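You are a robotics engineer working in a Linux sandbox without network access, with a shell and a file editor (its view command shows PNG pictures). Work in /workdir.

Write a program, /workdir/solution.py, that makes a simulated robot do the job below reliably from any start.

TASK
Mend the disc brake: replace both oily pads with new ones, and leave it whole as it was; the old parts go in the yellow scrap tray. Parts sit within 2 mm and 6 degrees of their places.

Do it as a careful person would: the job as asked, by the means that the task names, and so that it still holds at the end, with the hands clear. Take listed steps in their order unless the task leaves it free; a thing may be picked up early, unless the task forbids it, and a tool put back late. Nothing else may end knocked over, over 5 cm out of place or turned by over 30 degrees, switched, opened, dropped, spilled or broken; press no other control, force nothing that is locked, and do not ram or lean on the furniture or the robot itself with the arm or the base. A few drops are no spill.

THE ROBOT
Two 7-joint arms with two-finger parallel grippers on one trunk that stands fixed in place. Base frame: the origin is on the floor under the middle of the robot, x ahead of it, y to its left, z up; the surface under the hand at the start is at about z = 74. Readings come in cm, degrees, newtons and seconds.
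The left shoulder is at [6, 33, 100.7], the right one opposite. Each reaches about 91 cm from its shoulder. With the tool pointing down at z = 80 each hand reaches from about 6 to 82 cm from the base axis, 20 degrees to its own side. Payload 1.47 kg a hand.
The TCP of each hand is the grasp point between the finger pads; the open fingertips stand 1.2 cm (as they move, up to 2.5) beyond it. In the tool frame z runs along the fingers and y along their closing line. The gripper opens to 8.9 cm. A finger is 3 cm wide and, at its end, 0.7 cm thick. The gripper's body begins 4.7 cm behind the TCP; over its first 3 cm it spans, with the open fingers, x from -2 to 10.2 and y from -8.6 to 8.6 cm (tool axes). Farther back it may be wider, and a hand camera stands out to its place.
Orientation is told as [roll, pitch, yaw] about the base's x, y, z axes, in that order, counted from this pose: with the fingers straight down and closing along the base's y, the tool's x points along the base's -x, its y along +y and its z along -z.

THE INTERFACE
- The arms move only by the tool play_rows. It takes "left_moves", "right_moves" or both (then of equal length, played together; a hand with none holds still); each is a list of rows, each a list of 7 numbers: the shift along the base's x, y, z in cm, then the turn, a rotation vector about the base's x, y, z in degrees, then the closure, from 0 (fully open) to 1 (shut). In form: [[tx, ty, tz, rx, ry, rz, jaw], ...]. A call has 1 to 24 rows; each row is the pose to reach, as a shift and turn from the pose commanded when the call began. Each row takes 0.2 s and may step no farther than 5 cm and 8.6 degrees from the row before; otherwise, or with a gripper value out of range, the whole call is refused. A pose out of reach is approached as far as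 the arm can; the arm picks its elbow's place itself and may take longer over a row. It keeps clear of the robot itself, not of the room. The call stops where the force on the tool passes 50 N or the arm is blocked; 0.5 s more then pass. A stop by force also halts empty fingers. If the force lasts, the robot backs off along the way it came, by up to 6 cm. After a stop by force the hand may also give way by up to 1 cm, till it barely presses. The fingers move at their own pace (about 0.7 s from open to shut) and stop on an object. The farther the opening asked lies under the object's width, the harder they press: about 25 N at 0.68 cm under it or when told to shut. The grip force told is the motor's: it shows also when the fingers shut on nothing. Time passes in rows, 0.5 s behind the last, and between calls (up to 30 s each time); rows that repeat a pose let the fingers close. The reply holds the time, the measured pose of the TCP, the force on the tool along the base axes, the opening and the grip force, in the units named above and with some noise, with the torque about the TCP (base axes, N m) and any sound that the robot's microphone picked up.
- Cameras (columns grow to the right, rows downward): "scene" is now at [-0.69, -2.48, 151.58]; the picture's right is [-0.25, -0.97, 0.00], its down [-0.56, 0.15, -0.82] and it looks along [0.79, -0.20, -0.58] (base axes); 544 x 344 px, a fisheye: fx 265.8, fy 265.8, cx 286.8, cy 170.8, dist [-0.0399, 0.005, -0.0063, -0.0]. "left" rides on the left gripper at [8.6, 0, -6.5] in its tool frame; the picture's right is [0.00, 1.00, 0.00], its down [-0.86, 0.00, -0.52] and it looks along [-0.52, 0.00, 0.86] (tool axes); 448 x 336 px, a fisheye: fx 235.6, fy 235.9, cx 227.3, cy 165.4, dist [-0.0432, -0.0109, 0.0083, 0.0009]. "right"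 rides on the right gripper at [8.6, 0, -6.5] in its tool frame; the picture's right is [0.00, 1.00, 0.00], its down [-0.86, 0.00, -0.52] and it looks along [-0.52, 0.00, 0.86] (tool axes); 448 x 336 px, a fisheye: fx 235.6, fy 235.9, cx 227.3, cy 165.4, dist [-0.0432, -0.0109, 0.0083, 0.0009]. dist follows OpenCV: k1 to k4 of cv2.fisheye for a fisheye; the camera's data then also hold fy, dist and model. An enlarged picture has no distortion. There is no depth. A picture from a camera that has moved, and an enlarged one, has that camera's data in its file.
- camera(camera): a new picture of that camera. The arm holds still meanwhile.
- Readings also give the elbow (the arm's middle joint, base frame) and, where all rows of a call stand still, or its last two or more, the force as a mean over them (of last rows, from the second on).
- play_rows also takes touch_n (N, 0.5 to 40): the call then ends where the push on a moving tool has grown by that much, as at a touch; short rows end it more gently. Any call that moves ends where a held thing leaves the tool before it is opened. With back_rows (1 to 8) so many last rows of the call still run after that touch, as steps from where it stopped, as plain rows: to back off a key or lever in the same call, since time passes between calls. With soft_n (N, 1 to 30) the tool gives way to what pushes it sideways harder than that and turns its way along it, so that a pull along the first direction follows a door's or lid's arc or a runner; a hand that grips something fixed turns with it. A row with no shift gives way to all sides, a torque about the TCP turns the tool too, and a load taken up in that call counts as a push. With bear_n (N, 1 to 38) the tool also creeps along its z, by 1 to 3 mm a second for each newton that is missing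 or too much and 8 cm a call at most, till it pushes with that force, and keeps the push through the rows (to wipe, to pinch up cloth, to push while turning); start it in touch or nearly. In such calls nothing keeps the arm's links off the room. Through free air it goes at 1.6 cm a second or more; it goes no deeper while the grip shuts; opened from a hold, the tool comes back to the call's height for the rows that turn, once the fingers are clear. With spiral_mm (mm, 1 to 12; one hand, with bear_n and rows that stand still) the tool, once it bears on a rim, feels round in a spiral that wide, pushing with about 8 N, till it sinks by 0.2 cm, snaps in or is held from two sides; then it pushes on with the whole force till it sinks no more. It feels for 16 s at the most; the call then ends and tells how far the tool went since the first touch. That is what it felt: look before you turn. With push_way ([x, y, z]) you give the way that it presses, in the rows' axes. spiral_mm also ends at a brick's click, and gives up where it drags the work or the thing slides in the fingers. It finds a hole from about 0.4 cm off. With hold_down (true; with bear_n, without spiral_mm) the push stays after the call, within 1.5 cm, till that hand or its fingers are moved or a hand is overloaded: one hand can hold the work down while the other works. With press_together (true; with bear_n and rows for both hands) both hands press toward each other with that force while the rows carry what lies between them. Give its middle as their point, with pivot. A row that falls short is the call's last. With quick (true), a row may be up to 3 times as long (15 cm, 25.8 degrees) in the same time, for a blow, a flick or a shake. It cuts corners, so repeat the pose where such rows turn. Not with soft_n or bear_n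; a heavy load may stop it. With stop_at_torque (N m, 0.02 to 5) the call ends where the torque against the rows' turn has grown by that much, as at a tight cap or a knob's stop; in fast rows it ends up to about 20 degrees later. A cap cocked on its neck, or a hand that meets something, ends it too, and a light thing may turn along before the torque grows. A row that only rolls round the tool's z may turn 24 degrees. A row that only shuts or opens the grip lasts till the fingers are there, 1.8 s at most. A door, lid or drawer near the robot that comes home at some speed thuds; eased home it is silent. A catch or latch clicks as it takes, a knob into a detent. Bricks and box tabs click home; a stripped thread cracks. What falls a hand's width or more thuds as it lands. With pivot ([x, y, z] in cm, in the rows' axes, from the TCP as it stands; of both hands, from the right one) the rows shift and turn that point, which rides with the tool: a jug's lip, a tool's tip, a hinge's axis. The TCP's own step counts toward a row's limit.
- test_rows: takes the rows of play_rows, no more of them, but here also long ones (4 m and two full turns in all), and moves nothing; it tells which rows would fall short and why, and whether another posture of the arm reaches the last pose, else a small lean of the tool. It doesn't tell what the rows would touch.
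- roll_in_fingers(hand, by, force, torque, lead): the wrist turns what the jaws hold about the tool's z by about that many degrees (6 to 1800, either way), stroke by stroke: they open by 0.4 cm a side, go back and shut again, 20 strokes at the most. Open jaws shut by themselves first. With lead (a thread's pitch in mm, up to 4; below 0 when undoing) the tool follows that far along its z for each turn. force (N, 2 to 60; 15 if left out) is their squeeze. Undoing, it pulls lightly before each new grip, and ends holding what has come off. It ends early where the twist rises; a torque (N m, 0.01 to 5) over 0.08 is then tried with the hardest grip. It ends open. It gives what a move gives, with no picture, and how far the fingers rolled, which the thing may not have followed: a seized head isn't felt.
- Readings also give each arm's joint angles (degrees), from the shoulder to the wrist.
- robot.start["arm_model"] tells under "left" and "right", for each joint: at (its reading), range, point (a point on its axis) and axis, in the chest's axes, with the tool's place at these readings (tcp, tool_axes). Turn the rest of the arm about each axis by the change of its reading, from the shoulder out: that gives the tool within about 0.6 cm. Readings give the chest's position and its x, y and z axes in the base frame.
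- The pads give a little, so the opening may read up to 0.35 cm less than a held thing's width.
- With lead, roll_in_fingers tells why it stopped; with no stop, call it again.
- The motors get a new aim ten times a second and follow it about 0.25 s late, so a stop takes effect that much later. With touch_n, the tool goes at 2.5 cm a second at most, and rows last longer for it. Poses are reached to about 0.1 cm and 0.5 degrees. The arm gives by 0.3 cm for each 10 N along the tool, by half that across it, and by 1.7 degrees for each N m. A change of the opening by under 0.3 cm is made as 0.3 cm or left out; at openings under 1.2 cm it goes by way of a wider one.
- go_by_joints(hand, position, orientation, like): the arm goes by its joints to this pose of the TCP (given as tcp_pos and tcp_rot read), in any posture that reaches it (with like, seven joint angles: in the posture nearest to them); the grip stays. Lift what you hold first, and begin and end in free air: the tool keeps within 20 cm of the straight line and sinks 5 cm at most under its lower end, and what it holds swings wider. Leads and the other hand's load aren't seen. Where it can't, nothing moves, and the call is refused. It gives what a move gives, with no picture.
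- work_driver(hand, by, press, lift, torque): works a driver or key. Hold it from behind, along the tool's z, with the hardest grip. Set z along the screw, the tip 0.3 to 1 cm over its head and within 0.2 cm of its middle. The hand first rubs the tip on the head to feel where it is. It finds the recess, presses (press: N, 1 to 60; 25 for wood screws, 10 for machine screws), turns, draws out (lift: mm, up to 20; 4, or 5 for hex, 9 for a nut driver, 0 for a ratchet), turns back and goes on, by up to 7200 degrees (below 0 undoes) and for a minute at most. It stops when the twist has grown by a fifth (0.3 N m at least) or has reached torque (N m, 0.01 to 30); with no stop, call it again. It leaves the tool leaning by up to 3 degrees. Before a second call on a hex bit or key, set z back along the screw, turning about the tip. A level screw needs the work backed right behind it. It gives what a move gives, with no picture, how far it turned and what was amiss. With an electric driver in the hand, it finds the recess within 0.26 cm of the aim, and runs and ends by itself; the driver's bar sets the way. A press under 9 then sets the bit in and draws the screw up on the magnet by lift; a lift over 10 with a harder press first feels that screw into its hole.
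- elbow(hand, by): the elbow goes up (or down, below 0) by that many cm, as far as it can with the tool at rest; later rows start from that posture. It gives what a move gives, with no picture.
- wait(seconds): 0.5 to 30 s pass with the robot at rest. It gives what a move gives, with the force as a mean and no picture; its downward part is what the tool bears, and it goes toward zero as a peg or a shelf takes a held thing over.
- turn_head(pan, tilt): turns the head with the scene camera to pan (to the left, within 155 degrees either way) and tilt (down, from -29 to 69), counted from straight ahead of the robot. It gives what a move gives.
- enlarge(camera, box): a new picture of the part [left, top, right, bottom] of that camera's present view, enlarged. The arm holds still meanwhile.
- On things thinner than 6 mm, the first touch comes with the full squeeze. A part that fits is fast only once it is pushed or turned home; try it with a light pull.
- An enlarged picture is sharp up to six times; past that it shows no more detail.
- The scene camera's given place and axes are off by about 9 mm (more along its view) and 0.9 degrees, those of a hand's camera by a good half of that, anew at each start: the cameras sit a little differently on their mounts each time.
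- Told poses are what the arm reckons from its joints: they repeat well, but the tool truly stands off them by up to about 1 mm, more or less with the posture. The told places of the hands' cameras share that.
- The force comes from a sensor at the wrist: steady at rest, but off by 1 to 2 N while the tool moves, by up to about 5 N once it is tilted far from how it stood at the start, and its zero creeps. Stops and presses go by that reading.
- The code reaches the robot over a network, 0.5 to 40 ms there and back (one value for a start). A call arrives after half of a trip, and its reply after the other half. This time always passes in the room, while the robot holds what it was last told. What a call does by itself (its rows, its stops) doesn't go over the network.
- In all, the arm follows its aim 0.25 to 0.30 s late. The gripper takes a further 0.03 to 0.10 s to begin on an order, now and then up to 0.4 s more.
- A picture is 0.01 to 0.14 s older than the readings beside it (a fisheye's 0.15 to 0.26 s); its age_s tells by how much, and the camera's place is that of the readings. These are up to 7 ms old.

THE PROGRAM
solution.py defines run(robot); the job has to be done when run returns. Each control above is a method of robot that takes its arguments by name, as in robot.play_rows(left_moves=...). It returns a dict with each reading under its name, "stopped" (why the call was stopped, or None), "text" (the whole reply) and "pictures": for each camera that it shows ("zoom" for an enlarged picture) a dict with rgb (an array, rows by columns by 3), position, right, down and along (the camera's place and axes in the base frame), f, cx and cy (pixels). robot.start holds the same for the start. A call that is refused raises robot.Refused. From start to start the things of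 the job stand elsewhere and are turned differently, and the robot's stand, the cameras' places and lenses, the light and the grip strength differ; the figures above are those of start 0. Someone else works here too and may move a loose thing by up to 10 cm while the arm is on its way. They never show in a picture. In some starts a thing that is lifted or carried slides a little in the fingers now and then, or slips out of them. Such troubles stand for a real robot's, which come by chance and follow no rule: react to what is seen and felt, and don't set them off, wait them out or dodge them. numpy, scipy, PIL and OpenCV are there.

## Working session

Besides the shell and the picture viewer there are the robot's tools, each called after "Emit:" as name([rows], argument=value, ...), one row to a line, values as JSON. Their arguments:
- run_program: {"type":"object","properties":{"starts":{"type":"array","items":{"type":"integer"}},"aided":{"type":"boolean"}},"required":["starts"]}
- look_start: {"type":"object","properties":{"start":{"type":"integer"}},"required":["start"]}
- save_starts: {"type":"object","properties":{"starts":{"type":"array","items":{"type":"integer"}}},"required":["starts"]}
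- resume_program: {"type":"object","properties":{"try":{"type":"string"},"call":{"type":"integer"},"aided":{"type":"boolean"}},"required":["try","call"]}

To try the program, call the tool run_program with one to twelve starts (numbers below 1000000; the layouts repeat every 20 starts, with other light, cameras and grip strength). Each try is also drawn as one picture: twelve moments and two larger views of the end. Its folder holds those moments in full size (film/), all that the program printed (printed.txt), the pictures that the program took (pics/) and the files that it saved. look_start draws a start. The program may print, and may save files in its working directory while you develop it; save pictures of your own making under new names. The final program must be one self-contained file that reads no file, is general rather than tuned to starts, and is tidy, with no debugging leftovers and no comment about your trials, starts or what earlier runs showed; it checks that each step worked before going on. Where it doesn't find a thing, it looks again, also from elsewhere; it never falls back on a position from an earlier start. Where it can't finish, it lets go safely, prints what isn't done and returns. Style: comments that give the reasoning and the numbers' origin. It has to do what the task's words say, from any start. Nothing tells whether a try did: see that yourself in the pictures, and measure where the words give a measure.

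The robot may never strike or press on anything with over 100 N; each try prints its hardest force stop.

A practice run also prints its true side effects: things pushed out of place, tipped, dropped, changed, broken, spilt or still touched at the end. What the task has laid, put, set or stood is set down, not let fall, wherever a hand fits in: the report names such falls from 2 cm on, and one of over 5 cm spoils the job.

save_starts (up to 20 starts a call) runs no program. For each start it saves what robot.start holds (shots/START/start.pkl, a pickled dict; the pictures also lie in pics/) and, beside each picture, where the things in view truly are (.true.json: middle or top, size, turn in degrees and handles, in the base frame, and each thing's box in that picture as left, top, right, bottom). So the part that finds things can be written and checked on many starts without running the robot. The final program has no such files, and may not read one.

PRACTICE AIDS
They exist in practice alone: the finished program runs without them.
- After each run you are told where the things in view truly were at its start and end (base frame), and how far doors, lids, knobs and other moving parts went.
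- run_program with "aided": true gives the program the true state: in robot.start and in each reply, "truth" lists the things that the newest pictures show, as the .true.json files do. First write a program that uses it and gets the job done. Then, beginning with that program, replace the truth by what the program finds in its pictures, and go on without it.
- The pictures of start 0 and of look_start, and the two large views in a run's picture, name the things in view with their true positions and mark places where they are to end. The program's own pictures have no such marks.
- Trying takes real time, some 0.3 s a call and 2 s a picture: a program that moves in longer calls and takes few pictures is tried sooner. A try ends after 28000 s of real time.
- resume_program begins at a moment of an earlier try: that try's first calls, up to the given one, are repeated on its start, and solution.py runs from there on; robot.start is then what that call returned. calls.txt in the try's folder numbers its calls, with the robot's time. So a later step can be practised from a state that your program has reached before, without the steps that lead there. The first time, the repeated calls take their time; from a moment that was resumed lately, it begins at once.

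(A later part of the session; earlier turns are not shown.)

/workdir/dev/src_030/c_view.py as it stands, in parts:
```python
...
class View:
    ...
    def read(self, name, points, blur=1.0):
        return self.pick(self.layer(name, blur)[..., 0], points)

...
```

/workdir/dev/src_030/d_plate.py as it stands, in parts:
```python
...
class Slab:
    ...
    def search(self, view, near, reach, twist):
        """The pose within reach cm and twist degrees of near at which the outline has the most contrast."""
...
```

Emit:
run_program(starts=[108,109,110,111,112,113,114,115,116,117,118,119], aided=true)

```text
start 108: the program ran to its end; ended at 381 s after 367 calls; force stops 0; side effects: none; picture: runs/031_start108/film.png
truly, at the start (base frame, cm): new silver pad middle [45.5, 24.0, 77.3], turned -90.0 degrees; new silver pad middle [45.5, 18.0, 77.3], turned 90.0 degrees; pad pin middle [45.5, 6.7, 82.3], turned 0.0 degrees; oily pad middle [45.5, 7.5, 81.9], turned -90.0 degrees; oily pad middle [45.5, 6.5, 81.9], turned 90.0 degrees; scrap tray top [44.5, -9.5, 75.3], turned -90.0 degrees; brake leaflet middle [67.1, 14.3, 87.3], turned -91.0 degrees; brake caliper middle [45.5, 7.0, 78.8], turned -90.0 degrees; brake board middle [43.5, 7.0, 75.1], turned -90.0 degrees; yellow scrap tray middle [44.5, -9.5, 75.9], turned -90.0 degrees
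truly, at the end (base frame, cm): new silver pad middle [45.6, 7.3, 81.9], turned -91.0 degrees; new silver pad middle [45.6, 6.3, 81.9], turned 89.0 degrees; pad pin middle [45.6, 6.5, 82.3], turned -1.0 degrees; oily pad middle [44.7, -7.1, 75.6], turned -91.0 degrees; oily pad middle [44.6, -12.2, 75.6], turned -90.0 degrees; scrap tray top [44.6, -9.5, 75.3], turned -90.0 degrees; brake caliper middle [45.6, 6.8, 78.8], turned -91.0 degrees; brake board middle [43.5, 7.0, 75.1], turned -90.0 degrees; yellow scrap tray middle [44.6, -9.5, 75.9], turned -90.0 degrees; brake leaflet middle [67.1, 14.3, 87.3], turned -91.0 degrees

start 109: the program ran to its end; ended at 385 s after 376 calls; force stops 0; side effects: none; picture: runs/031_start109/film.png
truly, at the start (base frame, cm): new silver pad middle [45.5, 14.0, 77.3], turned -90.0 degrees; new silver pad middle [45.5, 8.0, 77.3], turned 90.0 degrees; pad pin middle [45.5, -3.3, 82.3], turned 0.0 degrees; oily pad middle [45.5, -2.5, 81.9], turned -90.0 degrees; oily pad middle [45.5, -3.5, 81.9], turned 90.0 degrees; scrap tray top [44.5, -19.5, 75.3], turned -90.0 degrees; yellow scrap tray middle [44.5, -19.5, 75.9], turned -90.0 degrees; brake caliper middle [45.5, -3.0, 78.8], turned -90.0 degrees; brake board middle [43.5, -3.0, 75.1], turned -90.0 degrees; brake leaflet middle [67.2, -0.6, 87.3], turned -92.0 degrees
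truly, at the end (base frame, cm): new silver pad middle [45.5, -3.1, 81.9], turned -92.0 degrees; new silver pad middle [45.5, -4.0, 81.9], turned 88.0 degrees; pad pin middle [45.5, -3.9, 82.3], turned -1.0 degrees; oily pad middle [44.6, -17.3, 75.6], turned -91.0 degrees; oily pad middle [44.6, -22.3, 75.6], turned -91.0 degrees; scrap tray top [44.6, -19.6, 75.3], turned -90.0 degrees; brake caliper middle [45.5, -3.6, 78.8], turned -92.0 degrees; brake board middle [43.6, -3.0, 75.1], turned -90.0 degrees; yellow scrap tray middle [44.6, -19.6, 75.9], turned -90.0 degrees; brake leaflet middle [67.2, -0.6, 87.3], turned -92.0 degrees

start 110: the program ran to its end; ended at 378 s after 374 calls; force stops 0; side effects: none; picture: runs/031_start110/film.png
truly, at the start (base frame, cm): new silver pad middle [45.5, 19.0, 77.3], turned -90.0 degrees; new silver pad middle [45.5, 13.0, 77.3], turned 90.0 degrees; pad pin middle [45.5, 1.7, 82.3], turned 0.0 degrees; oily pad middle [45.5, 2.5, 81.9], turned -90.0 degrees; oily pad middle [45.5, 1.5, 81.9], turned 90.0 degrees; scrap tray top [44.5, -14.5, 75.3], turned -90.0 degrees; yellow scrap tray middle [44.5, -14.5, 75.9], turned -90.0 degrees; brake caliper middle [45.5, 2.0, 78.8], turned -90.0 degrees; brake board middle [43.5, 2.0, 75.1], turned -90.0 degrees; brake leaflet middle [67.1, 4.1, 87.3], turned -90.0 degrees; green lead middle [58.7, -41.0, 74.3]
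truly, at the end (base frame, cm): new silver pad middle [45.6, 2.3, 81.9], turned -90.0 degrees; new silver pad middle [45.6, 1.4, 81.9], turned 89.0 degrees; pad pin middle [45.6, 1.5, 82.3], turned -1.0 degrees; oily pad middle [44.7, -12.2, 75.6], turned -90.0 degrees; oily pad middle [44.6, -17.3, 75.6], turned -90.0 degrees; scrap tray top [44.6, -14.5, 75.3], turned -90.0 degrees; brake caliper middle [45.6, 1.8, 78.8], turned -91.0 degrees; brake board middle [43.5, 2.0, 75.1], turned -90.0 degrees; brake leaflet middle [67.1, 4.1, 87.3], turned -90.0 degrees; yellow scrap tray middle [44.6, -14.5, 75.9], turned -90.0 degrees

start 111: the program ran to its end; ended at 383 s after 363 calls; force stops 0; side effects: none; picture: runs/031_start111/film.png
truly, at the start (base frame, cm): new silver pad middle [45.5, 29.0, 77.3], turned -90.0 degrees; new silver pad middle [45.5, 23.0, 77.3], turned 90.0 degrees; pad pin middle [45.5, 11.6, 82.3], turned 0.0 degrees; oily pad middle [45.5, 12.5, 81.9], turned -90.0 degrees; oily pad middle [45.5, 11.5, 81.9], turned 90.0 degrees; scrap tray top [44.5, -4.5, 75.3], turned -90.0 degrees; yellow scrap tray middle [44.5, -4.5, 75.9], turned -90.0 degrees; brake caliper middle [45.5, 12.0, 78.8], turned -90.0 degrees; brake board middle [43.5, 12.0, 75.1], turned -90.0 degrees; brake leaflet middle [68.8, 14.6, 87.3], turned -87.0 degrees; green lead middle [58.6, -31.0, 74.3]; green plug middle [70.2, -28.0, 74.6], turned -90.0 degrees
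truly, at the end (base frame, cm): new silver pad middle [45.7, 12.4, 81.9], turned -90.0 degrees; new silver pad middle [45.7, 11.4, 81.9], turned 90.0 degrees; pad pin middle [45.7, 11.6, 82.3], turned 0.0 degrees; oily pad middle [44.7, -2.2, 75.6], turned -92.0 degrees; oily pad middle [44.7, -7.3, 75.6], turned -90.0 degrees; scrap tray top [44.6, -4.5, 75.3], turned -90.0 degrees; brake caliper middle [45.7, 11.9, 78.8], turned -90.0 degrees; brake board middle [43.6, 12.0, 75.1], turned -90.0 degrees; yellow scrap tray middle [44.6, -4.5, 75.9], turned -90.0 degrees; brake leaflet middle [68.8, 14.6, 87.3], turned -87.0 degrees

start 112: the program ran to its end; ended at 394 s after 374 calls; force stops 0; side effects: none; picture: runs/031_start112/film.png
truly, at the start (base frame, cm): new silver pad middle [55.5, 14.0, 77.3], turned -90.0 degrees; new silver pad middle [55.5, 8.0, 77.3], turned 90.0 degrees; oily pad middle [55.5, -2.5, 81.9], turned -90.0 degrees; oily pad middle [55.5, -3.5, 81.9], turned 90.0 degrees; scrap tray top [54.5, -19.5, 75.3], turned -90.0 degrees; yellow scrap tray middle [54.5, -19.5, 75.9], turned -90.0 degrees; brake caliper middle [55.5, -3.0, 78.8], turned -90.0 degrees; brake board middle [53.5, -3.0, 75.1], turned -90.0 degrees
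truly, at the end (base frame, cm): new silver pad middle [55.5, -3.0, 81.9], turned -92.0 degrees; new silver pad middle [55.5, -4.0, 81.9], turned 88.0 degrees; pad pin middle [55.5, -3.9, 82.3], turned -2.0 degrees; oily pad middle [54.7, -17.3, 75.6], turned -90.0 degrees; oily pad middle [54.5, -22.3, 75.6], turned -90.0 degrees; scrap tray top [54.6, -19.5, 75.3], turned -90.0 degrees; brake caliper middle [55.5, -3.5, 78.8], turned -92.0 degrees; brake board middle [53.6, -3.0, 75.1], turned -90.0 degrees; yellow scrap tray middle [54.6, -19.5, 75.9], turned -90.0 degrees; brake leaflet middle [79.2, 1.3, 87.3], turned -93.0 degrees

start 113: the program ran to its end; ended at 414 s after 382 calls; force stops 0; side effects: none; picture: runs/031_start113/film.png
truly, at the start (base frame, cm): new silver pad middle [55.5, 19.0, 77.3], turned -90.0 degrees; new silver pad middle [55.5, 13.0, 77.3], turned 90.0 degrees; oily pad middle [55.5, 2.5, 81.9], turned -90.0 degrees; oily pad middle [55.5, 1.5, 81.9], turned 90.0 degrees; scrap tray top [54.5, -14.5, 75.3], turned -90.0 degrees; brake caliper middle [55.5, 2.0, 78.8], turned -90.0 degrees; brake board middle [53.5, 2.0, 75.1], turned -90.0 degrees; yellow scrap tray middle [54.5, -14.5, 75.9], turned -90.0 degrees; brake leaflet middle [80.5, 5.1, 87.3], turned -99.0 degrees
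truly, at the end (base frame, cm): new silver pad middle [55.7, 2.3, 81.9], turned -90.0 degrees; new silver pad middle [55.7, 1.3, 81.9], turned 90.0 degrees; pad pin middle [55.7, 1.4, 82.3], turned 0.0 degrees; oily pad middle [54.7, -12.3, 75.6], turned -90.0 degrees; oily pad middle [54.6, -17.3, 75.6], turned -90.0 degrees; scrap tray top [54.6, -14.5, 75.3], turned -90.0 degrees; brake caliper middle [55.7, 1.8, 78.8], turned -90.0 degrees; brake board middle [53.6, 2.0, 75.1], turned -90.0 degrees; yellow scrap tray middle [54.6, -14.5, 75.9], turned -90.0 degrees; brake leaflet middle [80.5, 5.1, 87.3], turned -99.0 degrees

start 114: the program ran to its end; ended at 383 s after 369 calls; force stops 0; side effects: none; picture: runs/031_start114/film.png
truly, at the start (base frame, cm): new silver pad middle [45.5, 19.0, 77.3], turned -90.0 degrees; new silver pad middle [45.5, 13.0, 77.3], turned 90.0 degrees; pad pin middle [45.5, 1.7, 82.3], turned 0.0 degrees; oily pad middle [45.5, 2.5, 81.9], turned -90.0 degrees; oily pad middle [45.5, 1.5, 81.9], turned 90.0 degrees; scrap tray top [44.5, -14.5, 75.3], turned -90.0 degrees; yellow scrap tray middle [44.5, -14.5, 75.9], turned -90.0 degrees; brake caliper middle [45.5, 2.0, 78.8], turned -90.0 degrees; brake board middle [43.5, 2.0, 75.1], turned -90.0 degrees; brake leaflet middle [67.7, 1.2, 87.3], turned -88.0 degrees; green lead middle [58.7, -41.0, 74.3]
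truly, at the end (base frame, cm): new silver pad middle [45.6, 2.1, 81.9], turned -91.0 degrees; new silver pad middle [45.6, 1.1, 81.9], turned 88.0 degrees; pad pin middle [45.6, 1.3, 82.3], turned -1.0 degrees; oily pad middle [44.6, -12.1, 75.6], turned -91.0 degrees; oily pad middle [44.6, -17.3, 75.6], turned -90.0 degrees; scrap tray top [44.6, -14.5, 75.3], turned -90.0 degrees; brake caliper middle [45.6, 1.6, 78.8], turned -91.0 degrees; brake board middle [43.6, 2.0, 75.1], turned -90.0 degrees; brake leaflet middle [67.7, 1.2, 87.3], turned -88.0 degrees; yellow scrap tray middle [44.6, -14.5, 75.9], turned -90.0 degrees

start 115: the program ran to its end; ended at 374 s after 371 calls; force stops 0; side effects: none; picture: runs/031_start115/film.png
truly, at the start (base frame, cm): new silver pad middle [45.5, 24.0, 77.3], turned -90.0 degrees; new silver pad middle [45.5, 18.0, 77.3], turned 90.0 degrees; pad pin middle [45.5, 6.7, 82.3], turned 0.0 degrees; oily pad middle [45.5, 7.5, 81.9], turned -90.0 degrees; oily pad middle [45.5, 6.5, 81.9], turned 90.0 degrees; scrap tray top [44.5, -9.5, 75.3], turned -90.0 degrees; yellow scrap tray middle [44.5, -9.5, 75.9], turned -90.0 degrees; brake caliper middle [45.5, 7.0, 78.8], turned -90.0 degrees; brake board middle [43.5, 7.0, 75.1], turned -90.0 degrees; brake leaflet middle [67.5, 14.4, 87.3], turned -92.0 degrees
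truly, at the end (base frame, cm): new silver pad middle [45.7, 7.4, 81.9], turned -90.0 degrees; new silver pad middle [45.7, 6.4, 81.9], turned 90.0 degrees; pad pin middle [45.6, 6.5, 82.3], turned 0.0 degrees; oily pad middle [44.5, -7.3, 75.6], turned -90.0 degrees; oily pad middle [44.6, -12.3, 75.6], turned -90.0 degrees; scrap tray top [44.6, -9.5, 75.3], turned -90.0 degrees; brake caliper middle [45.6, 6.9, 78.8], turned -90.0 degrees; brake board middle [43.6, 7.0, 75.1], turned -90.0 degrees; yellow scrap tray middle [44.6, -9.5, 75.9], turned -90.0 degrees; brake leaflet middle [67.5, 14.4, 87.3], turned -92.0 degrees

start 116: the program ran to its end; ended at 379 s after 363 calls; force stops 0; side effects: none; picture: runs/031_start116/film.png
truly, at the start (base frame, cm): new silver pad middle [45.5, 19.0, 77.3], turned -90.0 degrees; new silver pad middle [45.5, 13.0, 77.3], turned 90.0 degrees; pad pin middle [45.5, 1.6, 82.3], turned 0.0 degrees; oily pad middle [45.5, 2.5, 81.9], turned -90.0 degrees; oily pad middle [45.5, 1.5, 81.9], turned 90.0 degrees; scrap tray top [44.5, -14.5, 75.3], turned -90.0 degrees; yellow scrap tray middle [44.5, -14.5, 75.9], turned -90.0 degrees; brake caliper middle [45.5, 2.0, 78.8], turned -90.0 degrees; brake board middle [43.5, 2.0, 75.1], turned -90.0 degrees; brake leaflet middle [70.0, 2.1, 87.3], turned -82.0 degrees
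truly, at the end (base frame, cm): new silver pad middle [45.6, 2.2, 81.9], turned -90.0 degrees; new silver pad middle [45.6, 1.2, 81.9], turned 90.0 degrees; pad pin middle [45.6, 1.3, 82.3], turned 0.0 degrees; oily pad middle [44.6, -12.3, 75.6], turned -90.0 degrees; oily pad middle [44.7, -17.3, 75.6], turned -90.0 degrees; scrap tray top [44.5, -14.5, 75.3], turned -90.0 degrees; brake caliper middle [45.6, 1.7, 78.8], turned -90.0 degrees; brake board middle [43.5, 2.0, 75.1], turned -90.0 degrees; yellow scrap tray middle [44.5, -14.5, 75.9], turned -90.0 degrees; brake leaflet middle [70.0, 2.1, 87.3], turned -82.0 degrees

start 117: the program ran to its end; ended at 383 s after 360 calls; force stops 0; side effects: none; picture: runs/031_start117/film.png
truly, at the start (base frame, cm): new silver pad middle [55.5, 29.0, 77.3], turned -90.0 degrees; new silver pad middle [55.5, 23.0, 77.3], turned 90.0 degrees; pad pin middle [55.5, 11.7, 82.3], turned 0.0 degrees; oily pad middle [55.5, 12.5, 81.9], turned -90.0 degrees; oily pad middle [55.5, 11.5, 81.9], turned 90.0 degrees; scrap tray top [54.5, -4.5, 75.3], turned -90.0 degrees; yellow scrap tray middle [54.5, -4.5, 75.9], turned -90.0 degrees; brake caliper middle [55.5, 12.0, 78.8], turned -90.0 degrees; brake board middle [53.5, 12.0, 75.1], turned -90.0 degrees
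truly, at the end (base frame, cm): new silver pad middle [55.6, 12.2, 81.9], turned -90.0 degrees; new silver pad middle [55.6, 11.3, 81.9], turned 90.0 degrees; pad pin middle [55.6, 11.4, 82.3], turned 0.0 degrees; oily pad middle [54.8, -2.2, 75.8], turned 90.0 degrees; oily pad middle [54.7, -6.9, 75.6], turned -90.0 degrees; scrap tray top [54.6, -4.5, 75.3], turned -90.0 degrees; brake caliper middle [55.6, 11.7, 78.8], turned -90.0 degrees; brake board middle [53.6, 12.0, 75.1], turned -90.0 degrees; yellow scrap tray middle [54.6, -4.5, 75.9], turned -90.0 degrees; brake leaflet middle [80.4, 17.2, 87.3], turned -96.0 degrees

start 118: the program ran to its end; ended at 376 s after 362 calls; force stops 0; side effects: none; picture: runs/031_start118/film.png
truly, at the start (base frame, cm): new silver pad middle [45.5, 19.0, 77.3], turned -90.0 degrees; new silver pad middle [45.5, 13.0, 77.3], turned 90.0 degrees; pad pin middle [45.5, 1.7, 82.3], turned 0.0 degrees; oily pad middle [45.5, 2.5, 81.9], turned -90.0 degrees; oily pad middle [45.5, 1.5, 81.9], turned 90.0 degrees; scrap tray top [44.5, -14.5, 75.3], turned -90.0 degrees; yellow scrap tray middle [44.5, -14.5, 75.9], turned -90.0 degrees; brake caliper middle [45.5, 2.0, 78.8], turned -90.0 degrees; brake board middle [43.5, 2.0, 75.1], turned -90.0 degrees; brake leaflet middle [69.3, 9.3, 87.3], turned -89.0 degrees
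truly, at the end (base frame, cm): new silver pad middle [45.6, 2.1, 81.9], turned -90.0 degrees; new silver pad middle [45.6, 1.1, 81.9], turned 89.0 degrees; pad pin middle [45.5, 1.2, 82.3], turned 0.0 degrees; oily pad middle [44.5, -12.2, 75.8], turned 89.0 degrees; oily pad middle [44.8, -16.8, 75.6], turned -90.0 degrees; scrap tray top [44.5, -14.5, 75.3], turned -90.0 degrees; brake caliper middle [45.5, 1.6, 78.8], turned -91.0 degrees; brake board middle [43.5, 2.0, 75.1], turned -90.0 degrees; yellow scrap tray middle [44.5, -14.5, 75.9], turned -90.0 degrees; brake leaflet middle [69.3, 9.3, 87.3], turned -89.0 degrees

start 119: the program ran to its end; ended at 378 s after 361 calls; force stops 0; side effects: none; picture: runs/031_start119/film.png
truly, at the start (base frame, cm): new silver pad middle [50.5, 29.0, 77.3], turned -90.0 degrees; new silver pad middle [50.5, 23.0, 77.3], turned 90.0 degrees; pad pin middle [50.5, 11.7, 82.3], turned 0.0 degrees; oily pad middle [50.5, 12.5, 81.9], turned -90.0 degrees; oily pad middle [50.5, 11.5, 81.9], turned 90.0 degrees; scrap tray top [49.5, -4.5, 75.3], turned -90.0 degrees; brake caliper middle [50.5, 12.0, 78.8], turned -90.0 degrees; brake board middle [48.5, 12.0, 75.1], turned -90.0 degrees; yellow scrap tray middle [49.5, -4.5, 75.9], turned -90.0 degrees; brake leaflet middle [73.2, 20.1, 87.3], turned -85.0 degrees
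truly, at the end (base frame, cm): new silver pad middle [50.7, 12.4, 81.9], turned -90.0 degrees; new silver pad middle [50.7, 11.4, 81.9], turned 90.0 degrees; pad pin middle [50.7, 11.5, 82.3], turned 0.0 degrees; oily pad middle [49.6, -2.2, 75.6], turned -89.0 degrees; oily pad middle [49.5, -7.2, 75.6], turned -91.0 degrees; scrap tray top [49.6, -4.5, 75.3], turned -90.0 degrees; brake caliper middle [50.7, 11.9, 78.8], turned -90.0 degrees; brake board middle [48.6, 12.0, 75.1], turned -90.0 degrees; yellow scrap tray middle [49.6, -4.5, 75.9], turned -90.0 degrees; brake leaflet middle [73.2, 20.1, 87.3], turned -85.0 degrees
```

```bash
cd /workdir; cat > dev/sum.py <<'E'
import sys,glob,re
for r in sorted(glob.glob('/workdir/runs/%s_*'%sys.argv[1]),key=lambda r:int(r.split('start')[-1])):
    L=open(r+'/log.txt').read().splitlines()
    g=lambda p:[m.group(1) for l in L for m in [re.search(p,l)] if m]
    j=lambda p:' '.join(g(p)); mn=lambda p:min(g(p) or ['-'])
    print(r.split('start')[-1],'cal',mn(r'calibrated.*\] (\d\.\d\d)'),'| head',j(r'head out (\S+)'),'| pad',j(r'pad stopped at (\S+)'),'| seat',mn(r'seat .* red 0.*\] (\S+)$'),'| new',j(r'new pad .*\] (\S+)$'),'| held',mn(r' held .*\] (\S+)$'),'| pin',j(r'pin miss.*\] (\d\.\d\d)'),'| tip',j(r'tip reached (\S+)'),'|',L[-1][:30])
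    if len(sys.argv)<3:
      for l in L:
        if ('!' in l and 'heard: pop' not in l and 'heard: snap' not in l) or 'Trouble:' in l or 'Dropped:' in l or 'Error' in l or '>>' in l: print('     ',l[:150])
E
python3 dev/sum.py 031; grep -H " held \[" runs/031_start11[78]/log.txt | cut -c1-130
```

```text
108 cal 0.91 | head -0.02 0.98 1.46 -0.04 | pad -0.03 0.01 | seat 0.53 | new 0.85 0.74 | held 0.66 | pin 0.81 | tip 0.55 | 367 381.3 end; cpu 25
109 cal 0.91 | head -0.02 0.72 1.20 1.48 -0.02 | pad -0.10 -0.07 | seat 0.75 | new 0.91 0.79 | held 0.73 | pin 0.77 | tip 0.51 | 376 385.1 end; cpu 25
110 cal 0.91 | head -0.04 1.08 1.46 -0.04 | pad 0.00 0.03 | seat 0.59 | new 0.82 0.76 | held 0.70 | pin 0.65 0.77 | tip 0.47 | 374 378.4 end; cpu 27
111 cal 0.91 | head -0.02 1.06 1.50 -0.04 | pad -0.06 -0.04 | seat 0.59 | new 0.81 0.76 | held 0.67 | pin 0.72 | tip 0.62 | 363 383.5 end; cpu 25
112 cal 0.90 | head -0.04 0.78 0.98 1.52 -0.02 | pad -0.00 0.09 | seat 0.24 | new 0.91 0.79 | held 0.71 | pin 0.57 | tip 0.58 | 374 394.2 end; cpu 27
113 cal 0.91 | head -0.02 1.08 1.50 -0.04 | pad 2.22 -0.01 0.07 | seat 0.53 | new 0.84 0.78 | held 0.66 | pin 0.78 | tip 0.49 | 382 414.0 end; cpu 28
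114 cal 0.90 | head -0.04 0.92 1.46 -0.02 | pad -0.06 0.04 | seat 0.55 | new 0.73 0.74 | held 0.66 | pin 0.63 | tip 0.59 | 369 382.5 end; cpu 25
115 cal 0.90 | head -0.04 1.12 1.52 -0.04 | pad 0.00 -0.02 | seat 0.75 | new 0.91 0.78 | held 0.71 | pin 0.77 0.75 | tip 0.55 | 371 374.3 end; cpu 27
116 cal 0.91 | head -0.04 1.04 1.50 -0.04 | pad 0.09 0.04 | seat 0.66 | new 0.90 0.76 | held 0.74 | pin 0.75 | tip 0.51 | 363 379.4 end; cpu 24
117 cal 0.91 | head -0.04 1.10 1.48 -0.06 | pad -0.04 -0.01 | seat 0.77 | new 0.93 0.78 | held 0.72 | pin 0.87 | tip 0.51 | 359 382.8 end; cpu 26
118 cal 0.90 | head -0.04 1.10 1.54 -0.04 | pad -0.02 0.02 | seat 0.61 | new 0.79 0.76 | held 0.71 | pin 0.80 | tip 0.47 | 362 376.1 end; cpu 25
119 cal 0.90 | head -0.04 1.04 1.50 -0.02 | pad 0.04 0.04 | seat 0.66 | new 0.90 0.77 | held 0.69 | pin 0.75 | tip 0.52 | 360 378.2 end; cpu 25
runs/031_start117/log.txt:122 144.5 held [-0.95 -0.04  0.68] swing -1 [-0.7   0.03  0.07] 0.84
runs/031_start117/log.txt:155 180.1 held [ 0.04 -0.04  0.67] swing -1 [ 0.68 -0.19 -0.06] 0.72
runs/031_start117/log.txt:208 231.9 held [-0.04 -0.06  0.68] swing -0 [-0.11 -0.01 -0.1 ] 0.89
runs/031_start117/log.txt:212 236.1 held [-0.05 -0.04  0.69] swing -0 [ 0.06 -0.11  0.17] 0.91
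runs/031_start117/log.txt:214 238.9 held [-0.09 -0.04  0.67] swing -0 [ 0.02  0.13 -0.14] 0.93
runs/031_start117/log.txt:275 297.5 held [ 0.95 -0.03  0.7 ] swing -1 [ 0.76 -0.2   0.25] 0.77
runs/031_start117/log.txt:279 301.9 held [ 0.91 -0.05  0.73] swing -0 [-0.35 -0.03 -0.18] 0.84
runs/031_start117/log.txt:281 304.7 held [ 0.95 -0.04  0.73] swing -0 [-0.02 -0.19 -0.06] 0.77
runs/031_start118/log.txt:125 137.2 held [-0.97 -0.08  0.61] swing -1 [-1.01 -0.59  0.27] 0.72
runs/031_start118/log.txt:159 175.1 held [ 0.05 -0.09  0.59] swing -1 [0.51 0.67 0.08] 0.72
runs/031_start118/log.txt:212 227.4 held [-0.   -0.08  0.68] swing -1 [-0.9  -0.05 -0.16] 0.90
runs/031_start118/log.txt:216 231.7 held [-0.02 -0.1   0.68] swing -1 [-0.07 -0.02  0.06] 0.94
runs/031_start118/log.txt:218 234.2 held [-0.03 -0.1   0.7 ] swing -1 [ 0.47  0.04 -0.03] 0.90
runs/031_start118/log.txt:279 292.9 held [ 1.08 -0.09  0.67] swing -1 [ 0.85  0.42 -0.36] 0.71
runs/031_start118/log.txt:283 297.4 held [ 1.04 -0.08  0.66] swing -1 [-0.2  -0.13 -0.  ] 0.80
runs/031_start118/log.txt:285 299.7 held [ 1.04 -0.09  0.69] swing -1 [-0.05 -0.05 -0.22] 0.73
```

```bash
cd /workdir; grep -h " seat " runs/031_start112/log.txt | cut -c1-130; grep -h " seat " runs/031_*/log.txt | awk '{print $6, $NF}' | sort -n | awk '{printf "%s/%s ", $1, $2}'
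```

```text
124 137.2 seat -1 red 0.34 [ 0.   -0.11 -0.01] [-2.62  0.51 -0.13] 0.71
124 137.2 seat 1 red 0.31 [-0.02 -0.09  0.01] [-2.61  0.03  0.16] 0.87
158 174.7 seat -1 red 1.34 [-0.13  0.05 -0.33] [-3.18 -1.02  0.11] 0.42
158 174.7 seat 1 red 0.32 [-0.03 -0.13 -0.06] [-4.35 -0.22 -0.01] 0.86
190 209.5 seat -1 red 1.37 [-0.17  0.08 -0.1 ] [-4.24  0.75 -0.41] 0.47
190 209.5 seat 1 red 0.78 [0.18 0.14 0.08] [-1.12 -0.19 -0.41] 0.24
258 277.6 seat -1 red 0.07 [-0.01 -0.04  0.19] [-3.13 -0.21 -0.09] 0.73
258 277.6 seat 1 red 1.41 [-0.09 -0.24 -0.15] [ 1.44  0.02 -3.09] 0.18
325 344.6 seat -1 red 0.06 [-0.02  0.06  0.01] [ 1.45  0.48 -0.22] 0.81
325 344.6 seat 1 red 0.08 [ 0.03 -0.    0.05] [ 0.68 -1.39 -0.34] 0.69
0.04/0.53 0.04/0.63 0.04/0.66 0.04/0.70 0.04/0.72 0.04/0.82 0.05/0.53 0.05/0.59 0.05/0.61 0.05/0.61 0.05/0.67 0.05/0.68 0.06/0.55 0.06/0.58 0.06/0.61 0.06/0.62 0.06/0.67 0.06/0.81 0.07/0.70 0.07/0.73 0.07/0.75 0.07/0.76 0.07/0.78 0.07/0.81 0.07/0.83 0.08/0.69 0.08/0.77 0.09/0.61 0.10/0.66 0.10/0.72 0.10/0.74 0.10/0.75 0.11/0.75 0.11/0.75 0.11/0.84 0.12/0.59 0.25/0.82 0.25/0.83 0.25/0.85 0.26/0.76 0.26/0.83 0.27/0.76 0.27/0.79 0.27/0.80 0.27/0.81 0.27/0.82 0.28/0.69 0.28/0.78 0.28/0.78 0.29/0.74 0.29/0.76 0.29/0.82 0.29/0.84 0.29/0.87 0.30/0.75 0.30/0.82 0.30/0.91 0.30/0.92 0.31/0.75 0.31/0.76 0.31/0.85 0.31/0.87 0.32/0.78 0.32/0.84 0.32/0.85 0.32/0.86 0.32/0.87 0.33/0.81 0.33/0.84 0.34/0.70 0.34/0.71 0.34/0.84 0.78/0.24 1.34/0.42 1.37/0.47 1.38/0.45 1.41/0.18 1.41/0.26 1.43/0.43 1.44/0.42 1.44/0.48 1.44/0.53 1.44/0.55 1.45/0.33 1.45/0.38 1.45/0.39 1.45/0.42 1.45/0.49 1.45/0.54 1.45/0.62 1.46/0.20 1.46/0.36 1.46/0.37 1.46/0.42 1.46/0.44 1.46/0.47 1.46/0.52 1.46/0.52 1.47/0.32 1.47/0.45 1.47/0.56 1.48/0.25 1.48/0.25 1.48/0.26 1.48/0.26 1.48/0.36 1.48/0.37 1.48/0.38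 1.48/0.43 1.48/0.45 1.49/0.23 1.49/0.30 1.49/0.49 1.50/0.52 1.51/0.41 1.51/0.51 1.52/0.44 1.52/0.54 1.53/0.23 1.54/0.31 
```

Emit:
run_program(starts=[11,17,20,34,120,121,122,123,124,125,126,127], aided=true)

```text
start 11: the program ran to its end; ended at 465 s after 450 calls; force stops 0; side effects: none; picture: runs/032_start11/film.png
truly, at the start (base frame, cm): new silver pad middle [45.5, 29.0, 77.3], turned -90.0 degrees; new silver pad middle [45.5, 23.0, 77.3], turned 90.0 degrees; pad pin middle [45.5, 11.6, 82.3], turned 0.0 degrees; oily pad middle [45.5, 12.5, 81.9], turned -90.0 degrees; oily pad middle [45.5, 11.5, 81.9], turned 90.0 degrees; scrap tray top [44.5, -4.5, 75.3], turned -90.0 degrees; yellow scrap tray middle [44.5, -4.5, 75.9], turned -90.0 degrees; brake caliper middle [45.5, 12.0, 78.8], turned -90.0 degrees; brake board middle [43.5, 12.0, 75.1], turned -90.0 degrees; brake leaflet middle [68.8, 14.6, 87.3], turned -87.0 degrees; green lead middle [58.6, -31.0, 74.3]
truly, at the end (base frame, cm): new silver pad middle [45.6, 12.2, 81.9], turned -90.0 degrees; new silver pad middle [45.6, 11.2, 81.9], turned 90.0 degrees; pad pin middle [45.5, 11.3, 82.3], turned -1.0 degrees; oily pad middle [44.7, -2.2, 75.6], turned -90.0 degrees; oily pad middle [44.6, -7.2, 75.6], turned -90.0 degrees; scrap tray top [44.6, -4.5, 75.3], turned -90.0 degrees; brake caliper middle [45.6, 11.7, 78.8], turned -90.0 degrees; brake board middle [43.6, 12.0, 75.1], turned -90.0 degrees; yellow scrap tray middle [44.6, -4.5, 75.9], turned -90.0 degrees; brake leaflet middle [68.8, 14.6, 87.3], turned -87.0 degrees

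start 17: the program ran to its end; ended at 401 s after 373 calls; force stops 0; side effects: none; picture: runs/032_start17/film.png
truly, at the start (base frame, cm): new silver pad middle [55.5, 29.0, 77.3], turned -90.0 degrees; new silver pad middle [55.5, 23.0, 77.3], turned 90.0 degrees; oily pad middle [55.5, 12.5, 81.9], turned -90.0 degrees; oily pad middle [55.5, 11.5, 81.9], turned 90.0 degrees; scrap tray top [54.5, -4.5, 75.3], turned -90.0 degrees; yellow scrap tray middle [54.5, -4.5, 75.9], turned -90.0 degrees; brake caliper middle [55.5, 12.0, 78.8], turned -90.0 degrees; brake board middle [53.5, 12.0, 75.1], turned -90.0 degrees
truly, at the end (base frame, cm): new silver pad middle [55.6, 12.2, 81.9], turned -91.0 degrees; new silver pad middle [55.6, 11.2, 81.9], turned 89.0 degrees; pad pin middle [55.6, 11.3, 82.3], turned -1.0 degrees; oily pad middle [54.8, -2.3, 75.6], turned -89.0 degrees; oily pad middle [54.8, -7.2, 75.6], turned -90.0 degrees; scrap tray top [54.6, -4.5, 75.3], turned -90.0 degrees; brake caliper middle [55.6, 11.7, 78.8], turned -91.0 degrees; brake board middle [53.6, 12.0, 75.1], turned -90.0 degrees; yellow scrap tray middle [54.6, -4.5, 75.9], turned -90.0 degrees; brake leaflet middle [80.4, 17.2, 87.3], turned -96.0 degrees

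start 20: the program ran to its end; ended at 391 s after 376 calls; force stops 0; side effects: none; picture: runs/032_start20/film.png
truly, at the start (base frame, cm): new silver pad middle [45.5, 19.0, 77.3], turned -90.0 degrees; new silver pad middle [45.5, 13.0, 77.3], turned 90.0 degrees; pad pin middle [45.5, 1.7, 82.3], turned 0.0 degrees; oily pad middle [45.5, 2.5, 81.9], turned -90.0 degrees; oily pad middle [45.5, 1.5, 81.9], turned 90.0 degrees; scrap tray top [44.5, -14.5, 75.3], turned -90.0 degrees; yellow scrap tray middle [44.5, -14.5, 75.9], turned -90.0 degrees; brake caliper middle [45.5, 2.0, 78.8], turned -90.0 degrees; brake board middle [43.5, 2.0, 75.1], turned -90.0 degrees; brake leaflet middle [68.6, 2.9, 87.3], turned -89.0 degrees
truly, at the end (base frame, cm): new silver pad middle [45.5, 2.0, 81.9], turned -92.0 degrees; new silver pad middle [45.5, 1.0, 81.9], turned 88.0 degrees; pad pin middle [45.5, 1.2, 82.3], turned -2.0 degrees; oily pad middle [44.5, -12.3, 75.6], turned -89.0 degrees; oily pad middle [44.7, -17.3, 75.6], turned -90.0 degrees; scrap tray top [44.6, -14.5, 75.3], turned -90.0 degrees; brake caliper middle [45.5, 1.5, 78.8], turned -92.0 degrees; brake board middle [43.6, 2.0, 75.1], turned -90.0 degrees; yellow scrap tray middle [44.6, -14.5, 75.9], turned -90.0 degrees; brake leaflet middle [68.6, 2.9, 87.3], turned -89.0 degrees

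start 34: the program ran to its end; ended at 486 s after 418 calls; force stops 0; side effects: none; picture: runs/032_start34/film.png
truly, at the start (base frame, cm): new silver pad middle [45.5, 19.0, 77.3], turned -90.0 degrees; new silver pad middle [45.5, 13.0, 77.3], turned 90.0 degrees; pad pin middle [45.5, 1.7, 82.3], turned 0.0 degrees; oily pad middle [45.5, 2.5, 81.9], turned -90.0 degrees; oily pad middle [45.5, 1.5, 81.9], turned 90.0 degrees; scrap tray top [44.5, -14.5, 75.3], turned -90.0 degrees; yellow scrap tray middle [44.5, -14.5, 75.9], turned -90.0 degrees; brake caliper middle [45.5, 2.0, 78.8], turned -90.0 degrees; brake board middle [43.5, 2.0, 75.1], turned -90.0 degrees; brake leaflet middle [67.7, 1.2, 87.3], turned -88.0 degrees; green lead middle [58.7, -41.0, 74.3]; green plug middle [70.2, -38.0, 74.6], turned -90.0 degrees
truly, at the end (base frame, cm): new silver pad middle [45.7, 2.4, 81.9], turned -90.0 degrees; new silver pad middle [45.7, 1.4, 81.9], turned 90.0 degrees; pad pin middle [45.7, 1.6, 82.3], turned 0.0 degrees; oily pad middle [44.7, -12.1, 75.6], turned -89.0 degrees; oily pad middle [44.4, -17.3, 75.6], turned -90.0 degrees; scrap tray top [44.6, -14.5, 75.3], turned -90.0 degrees; brake caliper middle [45.7, 1.9, 78.8], turned -90.0 degrees; brake board middle [43.6, 2.0, 75.1], turned -90.0 degrees; brake leaflet middle [67.7, 1.2, 87.3], turned -88.0 degrees; yellow scrap tray middle [44.6, -14.5, 75.9], turned -90.0 degrees

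start 120: the program ran to its end; ended at 368 s after 363 calls; force stops 0; side effects: none; picture: runs/032_start120/film.png
truly, at the start (base frame, cm): new silver pad middle [45.5, 19.0, 77.3], turned -90.0 degrees; new silver pad middle [45.5, 13.0, 77.3], turned 90.0 degrees; pad pin middle [45.5, 1.7, 82.3], turned 0.0 degrees; oily pad middle [45.5, 2.5, 81.9], turned -90.0 degrees; oily pad middle [45.5, 1.5, 81.9], turned 90.0 degrees; scrap tray top [44.5, -14.5, 75.3], turned -90.0 degrees; yellow scrap tray middle [44.5, -14.5, 75.9], turned -90.0 degrees; brake caliper middle [45.5, 2.0, 78.8], turned -90.0 degrees; brake board middle [43.5, 2.0, 75.1], turned -90.0 degrees; brake leaflet middle [68.6, 2.9, 87.3], turned -89.0 degrees
truly, at the end (base frame, cm): new silver pad middle [45.7, 2.2, 81.9], turned -90.0 degrees; new silver pad middle [45.6, 1.2, 81.9], turned 90.0 degrees; pad pin middle [45.6, 1.4, 82.3], turned 0.0 degrees; oily pad middle [44.6, -12.0, 75.6], turned -90.0 degrees; oily pad middle [44.5, -17.2, 75.6], turned -91.0 degrees; scrap tray top [44.6, -14.5, 75.3], turned -90.0 degrees; brake caliper middle [45.6, 1.7, 78.8], turned -90.0 degrees; brake board middle [43.6, 2.0, 75.1], turned -90.0 degrees; yellow scrap tray middle [44.6, -14.5, 75.9], turned -90.0 degrees; brake leaflet middle [68.6, 2.9, 87.3], turned -89.0 degrees

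start 121: the program ran to its end; ended at 381 s after 371 calls; force stops 0; side effects: none; picture: runs/032_start121/film.png
truly, at the start (base frame, cm): new silver pad middle [50.5, 24.0, 77.3], turned -90.0 degrees; new silver pad middle [50.5, 18.0, 77.3], turned 90.0 degrees; pad pin middle [50.5, 6.6, 82.3], turned 0.0 degrees; oily pad middle [50.5, 7.5, 81.9], turned -90.0 degrees; oily pad middle [50.5, 6.5, 81.9], turned 90.0 degrees; scrap tray top [49.5, -9.5, 75.3], turned -90.0 degrees; brake caliper middle [50.5, 7.0, 78.8], turned -90.0 degrees; brake board middle [48.5, 7.0, 75.1], turned -90.0 degrees; yellow scrap tray middle [49.5, -9.5, 75.9], turned -90.0 degrees; brake leaflet middle [75.5, 10.7, 87.3], turned -97.0 degrees
truly, at the end (base frame, cm): new silver pad middle [50.5, 7.3, 81.9], turned -90.0 degrees; new silver pad middle [50.5, 6.3, 81.9], turned 90.0 degrees; pad pin middle [50.5, 6.4, 82.3], turned 0.0 degrees; oily pad middle [49.6, -7.3, 75.6], turned -90.0 degrees; oily pad middle [49.5, -12.3, 75.6], turned -90.0 degrees; scrap tray top [49.6, -9.5, 75.3], turned -90.0 degrees; brake caliper middle [50.5, 6.8, 78.8], turned -90.0 degrees; brake board middle [48.6, 7.0, 75.1], turned -90.0 degrees; yellow scrap tray middle [49.6, -9.5, 75.9], turned -90.0 degrees; brake leaflet middle [75.5, 10.7, 87.3], turned -97.0 degrees

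start 122: the program ran to its end; ended at 394 s after 364 calls; force stops 0; side effects: none; picture: runs/032_start122/film.png
truly, at the start (base frame, cm): new silver pad middle [45.5, 19.0, 77.3], turned -90.0 degrees; new silver pad middle [45.5, 13.0, 77.3], turned 90.0 degrees; pad pin middle [45.5, 1.7, 82.3], turned 0.0 degrees; oily pad middle [45.5, 2.5, 81.9], turned -90.0 degrees; oily pad middle [45.5, 1.5, 81.9], turned 90.0 degrees; scrap tray top [44.5, -14.5, 75.3], turned -90.0 degrees; brake caliper middle [45.5, 2.0, 78.8], turned -90.0 degrees; yellow scrap tray middle [44.5, -14.5, 75.9], turned -90.0 degrees; brake board middle [43.5, 2.0, 75.1], turned -90.0 degrees; brake leaflet middle [68.6, 7.4, 87.3], turned -88.0 degrees
truly, at the end (base frame, cm): new silver pad middle [45.6, 2.3, 81.9], turned -90.0 degrees; new silver pad middle [45.6, 1.4, 81.9], turned 90.0 degrees; pad pin middle [45.6, 1.5, 82.3], turned 0.0 degrees; oily pad middle [44.6, -12.3, 75.6], turned -90.0 degrees; oily pad middle [44.6, -17.3, 75.6], turned -90.0 degrees; scrap tray top [44.6, -14.5, 75.3], turned -90.0 degrees; brake caliper middle [45.6, 1.8, 78.8], turned -90.0 degrees; brake board middle [43.6, 2.0, 75.1], turned -90.0 degrees; yellow scrap tray middle [44.6, -14.5, 75.9], turned -90.0 degrees; brake leaflet middle [68.6, 7.4, 87.3], turned -88.0 degrees

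start 123: the program ran to its end; ended at 375 s after 363 calls; force stops 0; side effects: none; picture: runs/032_start123/film.png
truly, at the start (base frame, cm): new silver pad middle [50.5, 19.0, 77.3], turned -90.0 degrees; new silver pad middle [50.5, 13.0, 77.3], turned 90.0 degrees; pad pin middle [50.5, 1.7, 82.3], turned 0.0 degrees; oily pad middle [50.5, 2.5, 81.9], turned -90.0 degrees; oily pad middle [50.5, 1.5, 81.9], turned 90.0 degrees; scrap tray top [49.5, -14.5, 75.3], turned -90.0 degrees; yellow scrap tray middle [49.5, -14.5, 75.9], turned -90.0 degrees; brake caliper middle [50.5, 2.0, 78.8], turned -90.0 degrees; brake board middle [48.5, 2.0, 75.1], turned -90.0 degrees; brake leaflet middle [74.8, 4.6, 87.3], turned -83.0 degrees; green lead middle [63.7, -41.0, 74.3]
truly, at the end (base frame, cm): new silver pad middle [50.6, 2.2, 81.9], turned -90.0 degrees; new silver pad middle [50.6, 1.2, 81.9], turned 90.0 degrees; pad pin middle [50.6, 1.3, 82.3], turned 0.0 degrees; oily pad middle [49.7, -12.1, 75.6], turned -90.0 degrees; oily pad middle [49.7, -17.2, 75.6], turned -90.0 degrees; scrap tray top [49.6, -14.5, 75.3], turned -90.0 degrees; brake caliper middle [50.6, 1.7, 78.8], turned -90.0 degrees; brake board middle [48.5, 2.0, 75.1], turned -90.0 degrees; yellow scrap tray middle [49.6, -14.5, 75.9], turned -90.0 degrees; brake leaflet middle [74.8, 4.6, 87.3], turned -83.0 degrees

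start 124: the program ran to its end; ended at 369 s after 364 calls; force stops 0; side effects: none; picture: runs/032_start124/film.png
truly, at the start (base frame, cm): new silver pad middle [50.5, 29.0, 77.3], turned -90.0 degrees; new silver pad middle [50.5, 23.0, 77.3], turned 90.0 degrees; pad pin middle [50.5, 11.6, 82.3], turned 0.0 degrees; oily pad middle [50.5, 12.5, 81.9], turned -90.0 degrees; oily pad middle [50.5, 11.5, 81.9], turned 90.0 degrees; scrap tray top [49.5, -4.5, 75.3], turned -90.0 degrees; yellow scrap tray middle [49.5, -4.5, 75.9], turned -90.0 degrees; brake caliper middle [50.5, 12.0, 78.8], turned -90.0 degrees; brake board middle [48.5, 12.0, 75.1], turned -90.0 degrees; brake leaflet middle [74.5, 10.2, 87.3], turned -99.0 degrees
truly, at the end (base frame, cm): new silver pad middle [50.6, 12.1, 81.9], turned -91.0 degrees; new silver pad middle [50.6, 11.1, 81.9], turned 89.0 degrees; pad pin middle [50.5, 11.3, 82.3], turned -1.0 degrees; oily pad middle [49.7, -2.1, 75.6], turned -89.0 degrees; oily pad middle [49.6, -7.2, 75.6], turned -89.0 degrees; scrap tray top [49.6, -4.5, 75.3], turned -90.0 degrees; brake caliper middle [50.6, 11.6, 78.8], turned -91.0 degrees; brake board middle [48.6, 12.0, 75.1], turned -90.0 degrees; yellow scrap tray middle [49.6, -4.5, 75.9], turned -90.0 degrees; brake leaflet middle [74.5, 10.2, 87.3], turned -99.0 degrees

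start 125: the program ran to its end; ended at 669 s after 519 calls; force stops 0; side effects: none; picture: runs/032_start125/film.png
truly, at the start (base frame, cm): new silver pad middle [45.5, 19.0, 77.3], turned -90.0 degrees; new silver pad middle [45.5, 13.0, 77.3], turned 90.0 degrees; pad pin middle [45.5, 1.7, 82.3], turned 0.0 degrees; oily pad middle [45.5, 2.5, 81.9], turned -90.0 degrees; oily pad middle [45.5, 1.5, 81.9], turned 90.0 degrees; scrap tray top [44.5, -14.5, 75.3], turned -90.0 degrees; yellow scrap tray middle [44.5, -14.5, 75.9], turned -90.0 degrees; brake caliper middle [45.5, 2.0, 78.8], turned -90.0 degrees; brake board middle [43.5, 2.0, 75.1], turned -90.0 degrees; brake leaflet middle [68.6, 4.9, 87.3], turned -87.0 degrees; green lead middle [58.7, -41.0, 74.3]
truly, at the end (base frame, cm): new silver pad middle [38.2, 15.8, 75.2], turned -1.0 degrees; new silver pad middle [45.7, 1.4, 81.9], turned 90.0 degrees; pad pin middle [37.0, -9.1, 75.3], turned 5.0 degrees; oily pad middle [44.6, -12.3, 75.6], turned -90.0 degrees; oily pad middle [44.6, -17.3, 75.6], turned -90.0 degrees; scrap tray top [44.6, -14.5, 75.3], turned -90.0 degrees; yellow scrap tray middle [44.6, -14.5, 75.9], turned -90.0 degrees; brake caliper middle [45.6, 1.9, 78.8], turned -90.0 degrees; brake board middle [43.5, 2.0, 75.1], turned -90.0 degrees; brake leaflet middle [68.6, 4.9, 87.3], turned -87.0 degrees; green lead middle [58.7, -41.0, 74.3]
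Stopped because the left hand can't go to [45.4 20.8 95.4] (it found no way there; nothing moved). Not done: fit the second new pad; put the pin back; press the pin home.

start 126: the program ran to its end; ended at 383 s after 365 calls; force stops 0; side effects: none; picture: runs/032_start126/film.png
truly, at the start (base frame, cm): new silver pad middle [45.5, 19.0, 77.3], turned -90.0 degrees; new silver pad middle [45.5, 13.0, 77.3], turned 90.0 degrees; pad pin middle [45.5, 1.6, 82.3], turned 0.0 degrees; oily pad middle [45.5, 2.5, 81.9], turned -90.0 degrees; oily pad middle [45.5, 1.5, 81.9], turned 90.0 degrees; scrap tray top [44.5, -14.5, 75.3], turned -90.0 degrees; yellow scrap tray middle [44.5, -14.5, 75.9], turned -90.0 degrees; brake caliper middle [45.5, 2.0, 78.8], turned -90.0 degrees; brake board middle [43.5, 2.0, 75.1], turned -90.0 degrees; brake leaflet middle [67.8, 8.9, 87.3], turned -84.0 degrees; green lead middle [58.6, -41.0, 74.3]
truly, at the end (base frame, cm): new silver pad middle [45.7, 2.3, 81.9], turned -90.0 degrees; new silver pad middle [45.6, 1.3, 81.9], turned 90.0 degrees; pad pin middle [45.6, 1.4, 82.3], turned 0.0 degrees; oily pad middle [44.5, -12.2, 75.7], turned 91.0 degrees; oily pad middle [44.7, -17.0, 75.6], turned -89.0 degrees; scrap tray top [44.6, -14.5, 75.3], turned -90.0 degrees; brake caliper middle [45.6, 1.8, 78.8], turned -90.0 degrees; brake board middle [43.6, 2.0, 75.1], turned -90.0 degrees; yellow scrap tray middle [44.6, -14.5, 75.9], turned -90.0 degrees; brake leaflet middle [67.8, 8.9, 87.3], turned -84.0 degrees

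start 127: the program ran to its end; ended at 400 s after 390 calls; force stops 0; side effects: none; picture: runs/032_start127/film.png
truly, at the start (base frame, cm): new silver pad middle [45.5, 19.0, 77.3], turned -90.0 degrees; new silver pad middle [45.5, 13.0, 77.3], turned 90.0 degrees; pad pin middle [45.5, 1.6, 82.3], turned 0.0 degrees; oily pad middle [45.5, 2.5, 81.9], turned -90.0 degrees; oily pad middle [45.5, 1.5, 81.9], turned 90.0 degrees; scrap tray top [44.5, -14.5, 75.3], turned -90.0 degrees; yellow scrap tray middle [44.5, -14.5, 75.9], turned -90.0 degrees; brake caliper middle [45.5, 2.0, 78.8], turned -90.0 degrees; brake board middle [43.5, 2.0, 75.1], turned -90.0 degrees; brake leaflet middle [66.9, 4.7, 87.3], turned -87.0 degrees; green lead middle [58.6, -41.0, 74.3]
truly, at the end (base frame, cm): new silver pad middle [45.5, 2.1, 81.9], turned -91.0 degrees; new silver pad middle [45.4, 1.1, 81.9], turned 89.0 degrees; pad pin middle [45.5, 1.2, 82.3], turned -1.0 degrees; oily pad middle [44.6, -12.3, 75.7], turned 90.0 degrees; oily pad middle [44.5, -17.0, 75.6], turned -89.0 degrees; scrap tray top [44.5, -14.5, 75.3], turned -90.0 degrees; brake caliper middle [45.5, 1.6, 78.8], turned -91.0 degrees; brake board middle [43.5, 2.0, 75.1], turned -90.0 degrees; brake leaflet middle [66.9, 4.7, 87.3], turned -87.0 degrees; yellow scrap tray middle [44.5, -14.5, 75.9], turned -90.0 degrees
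```

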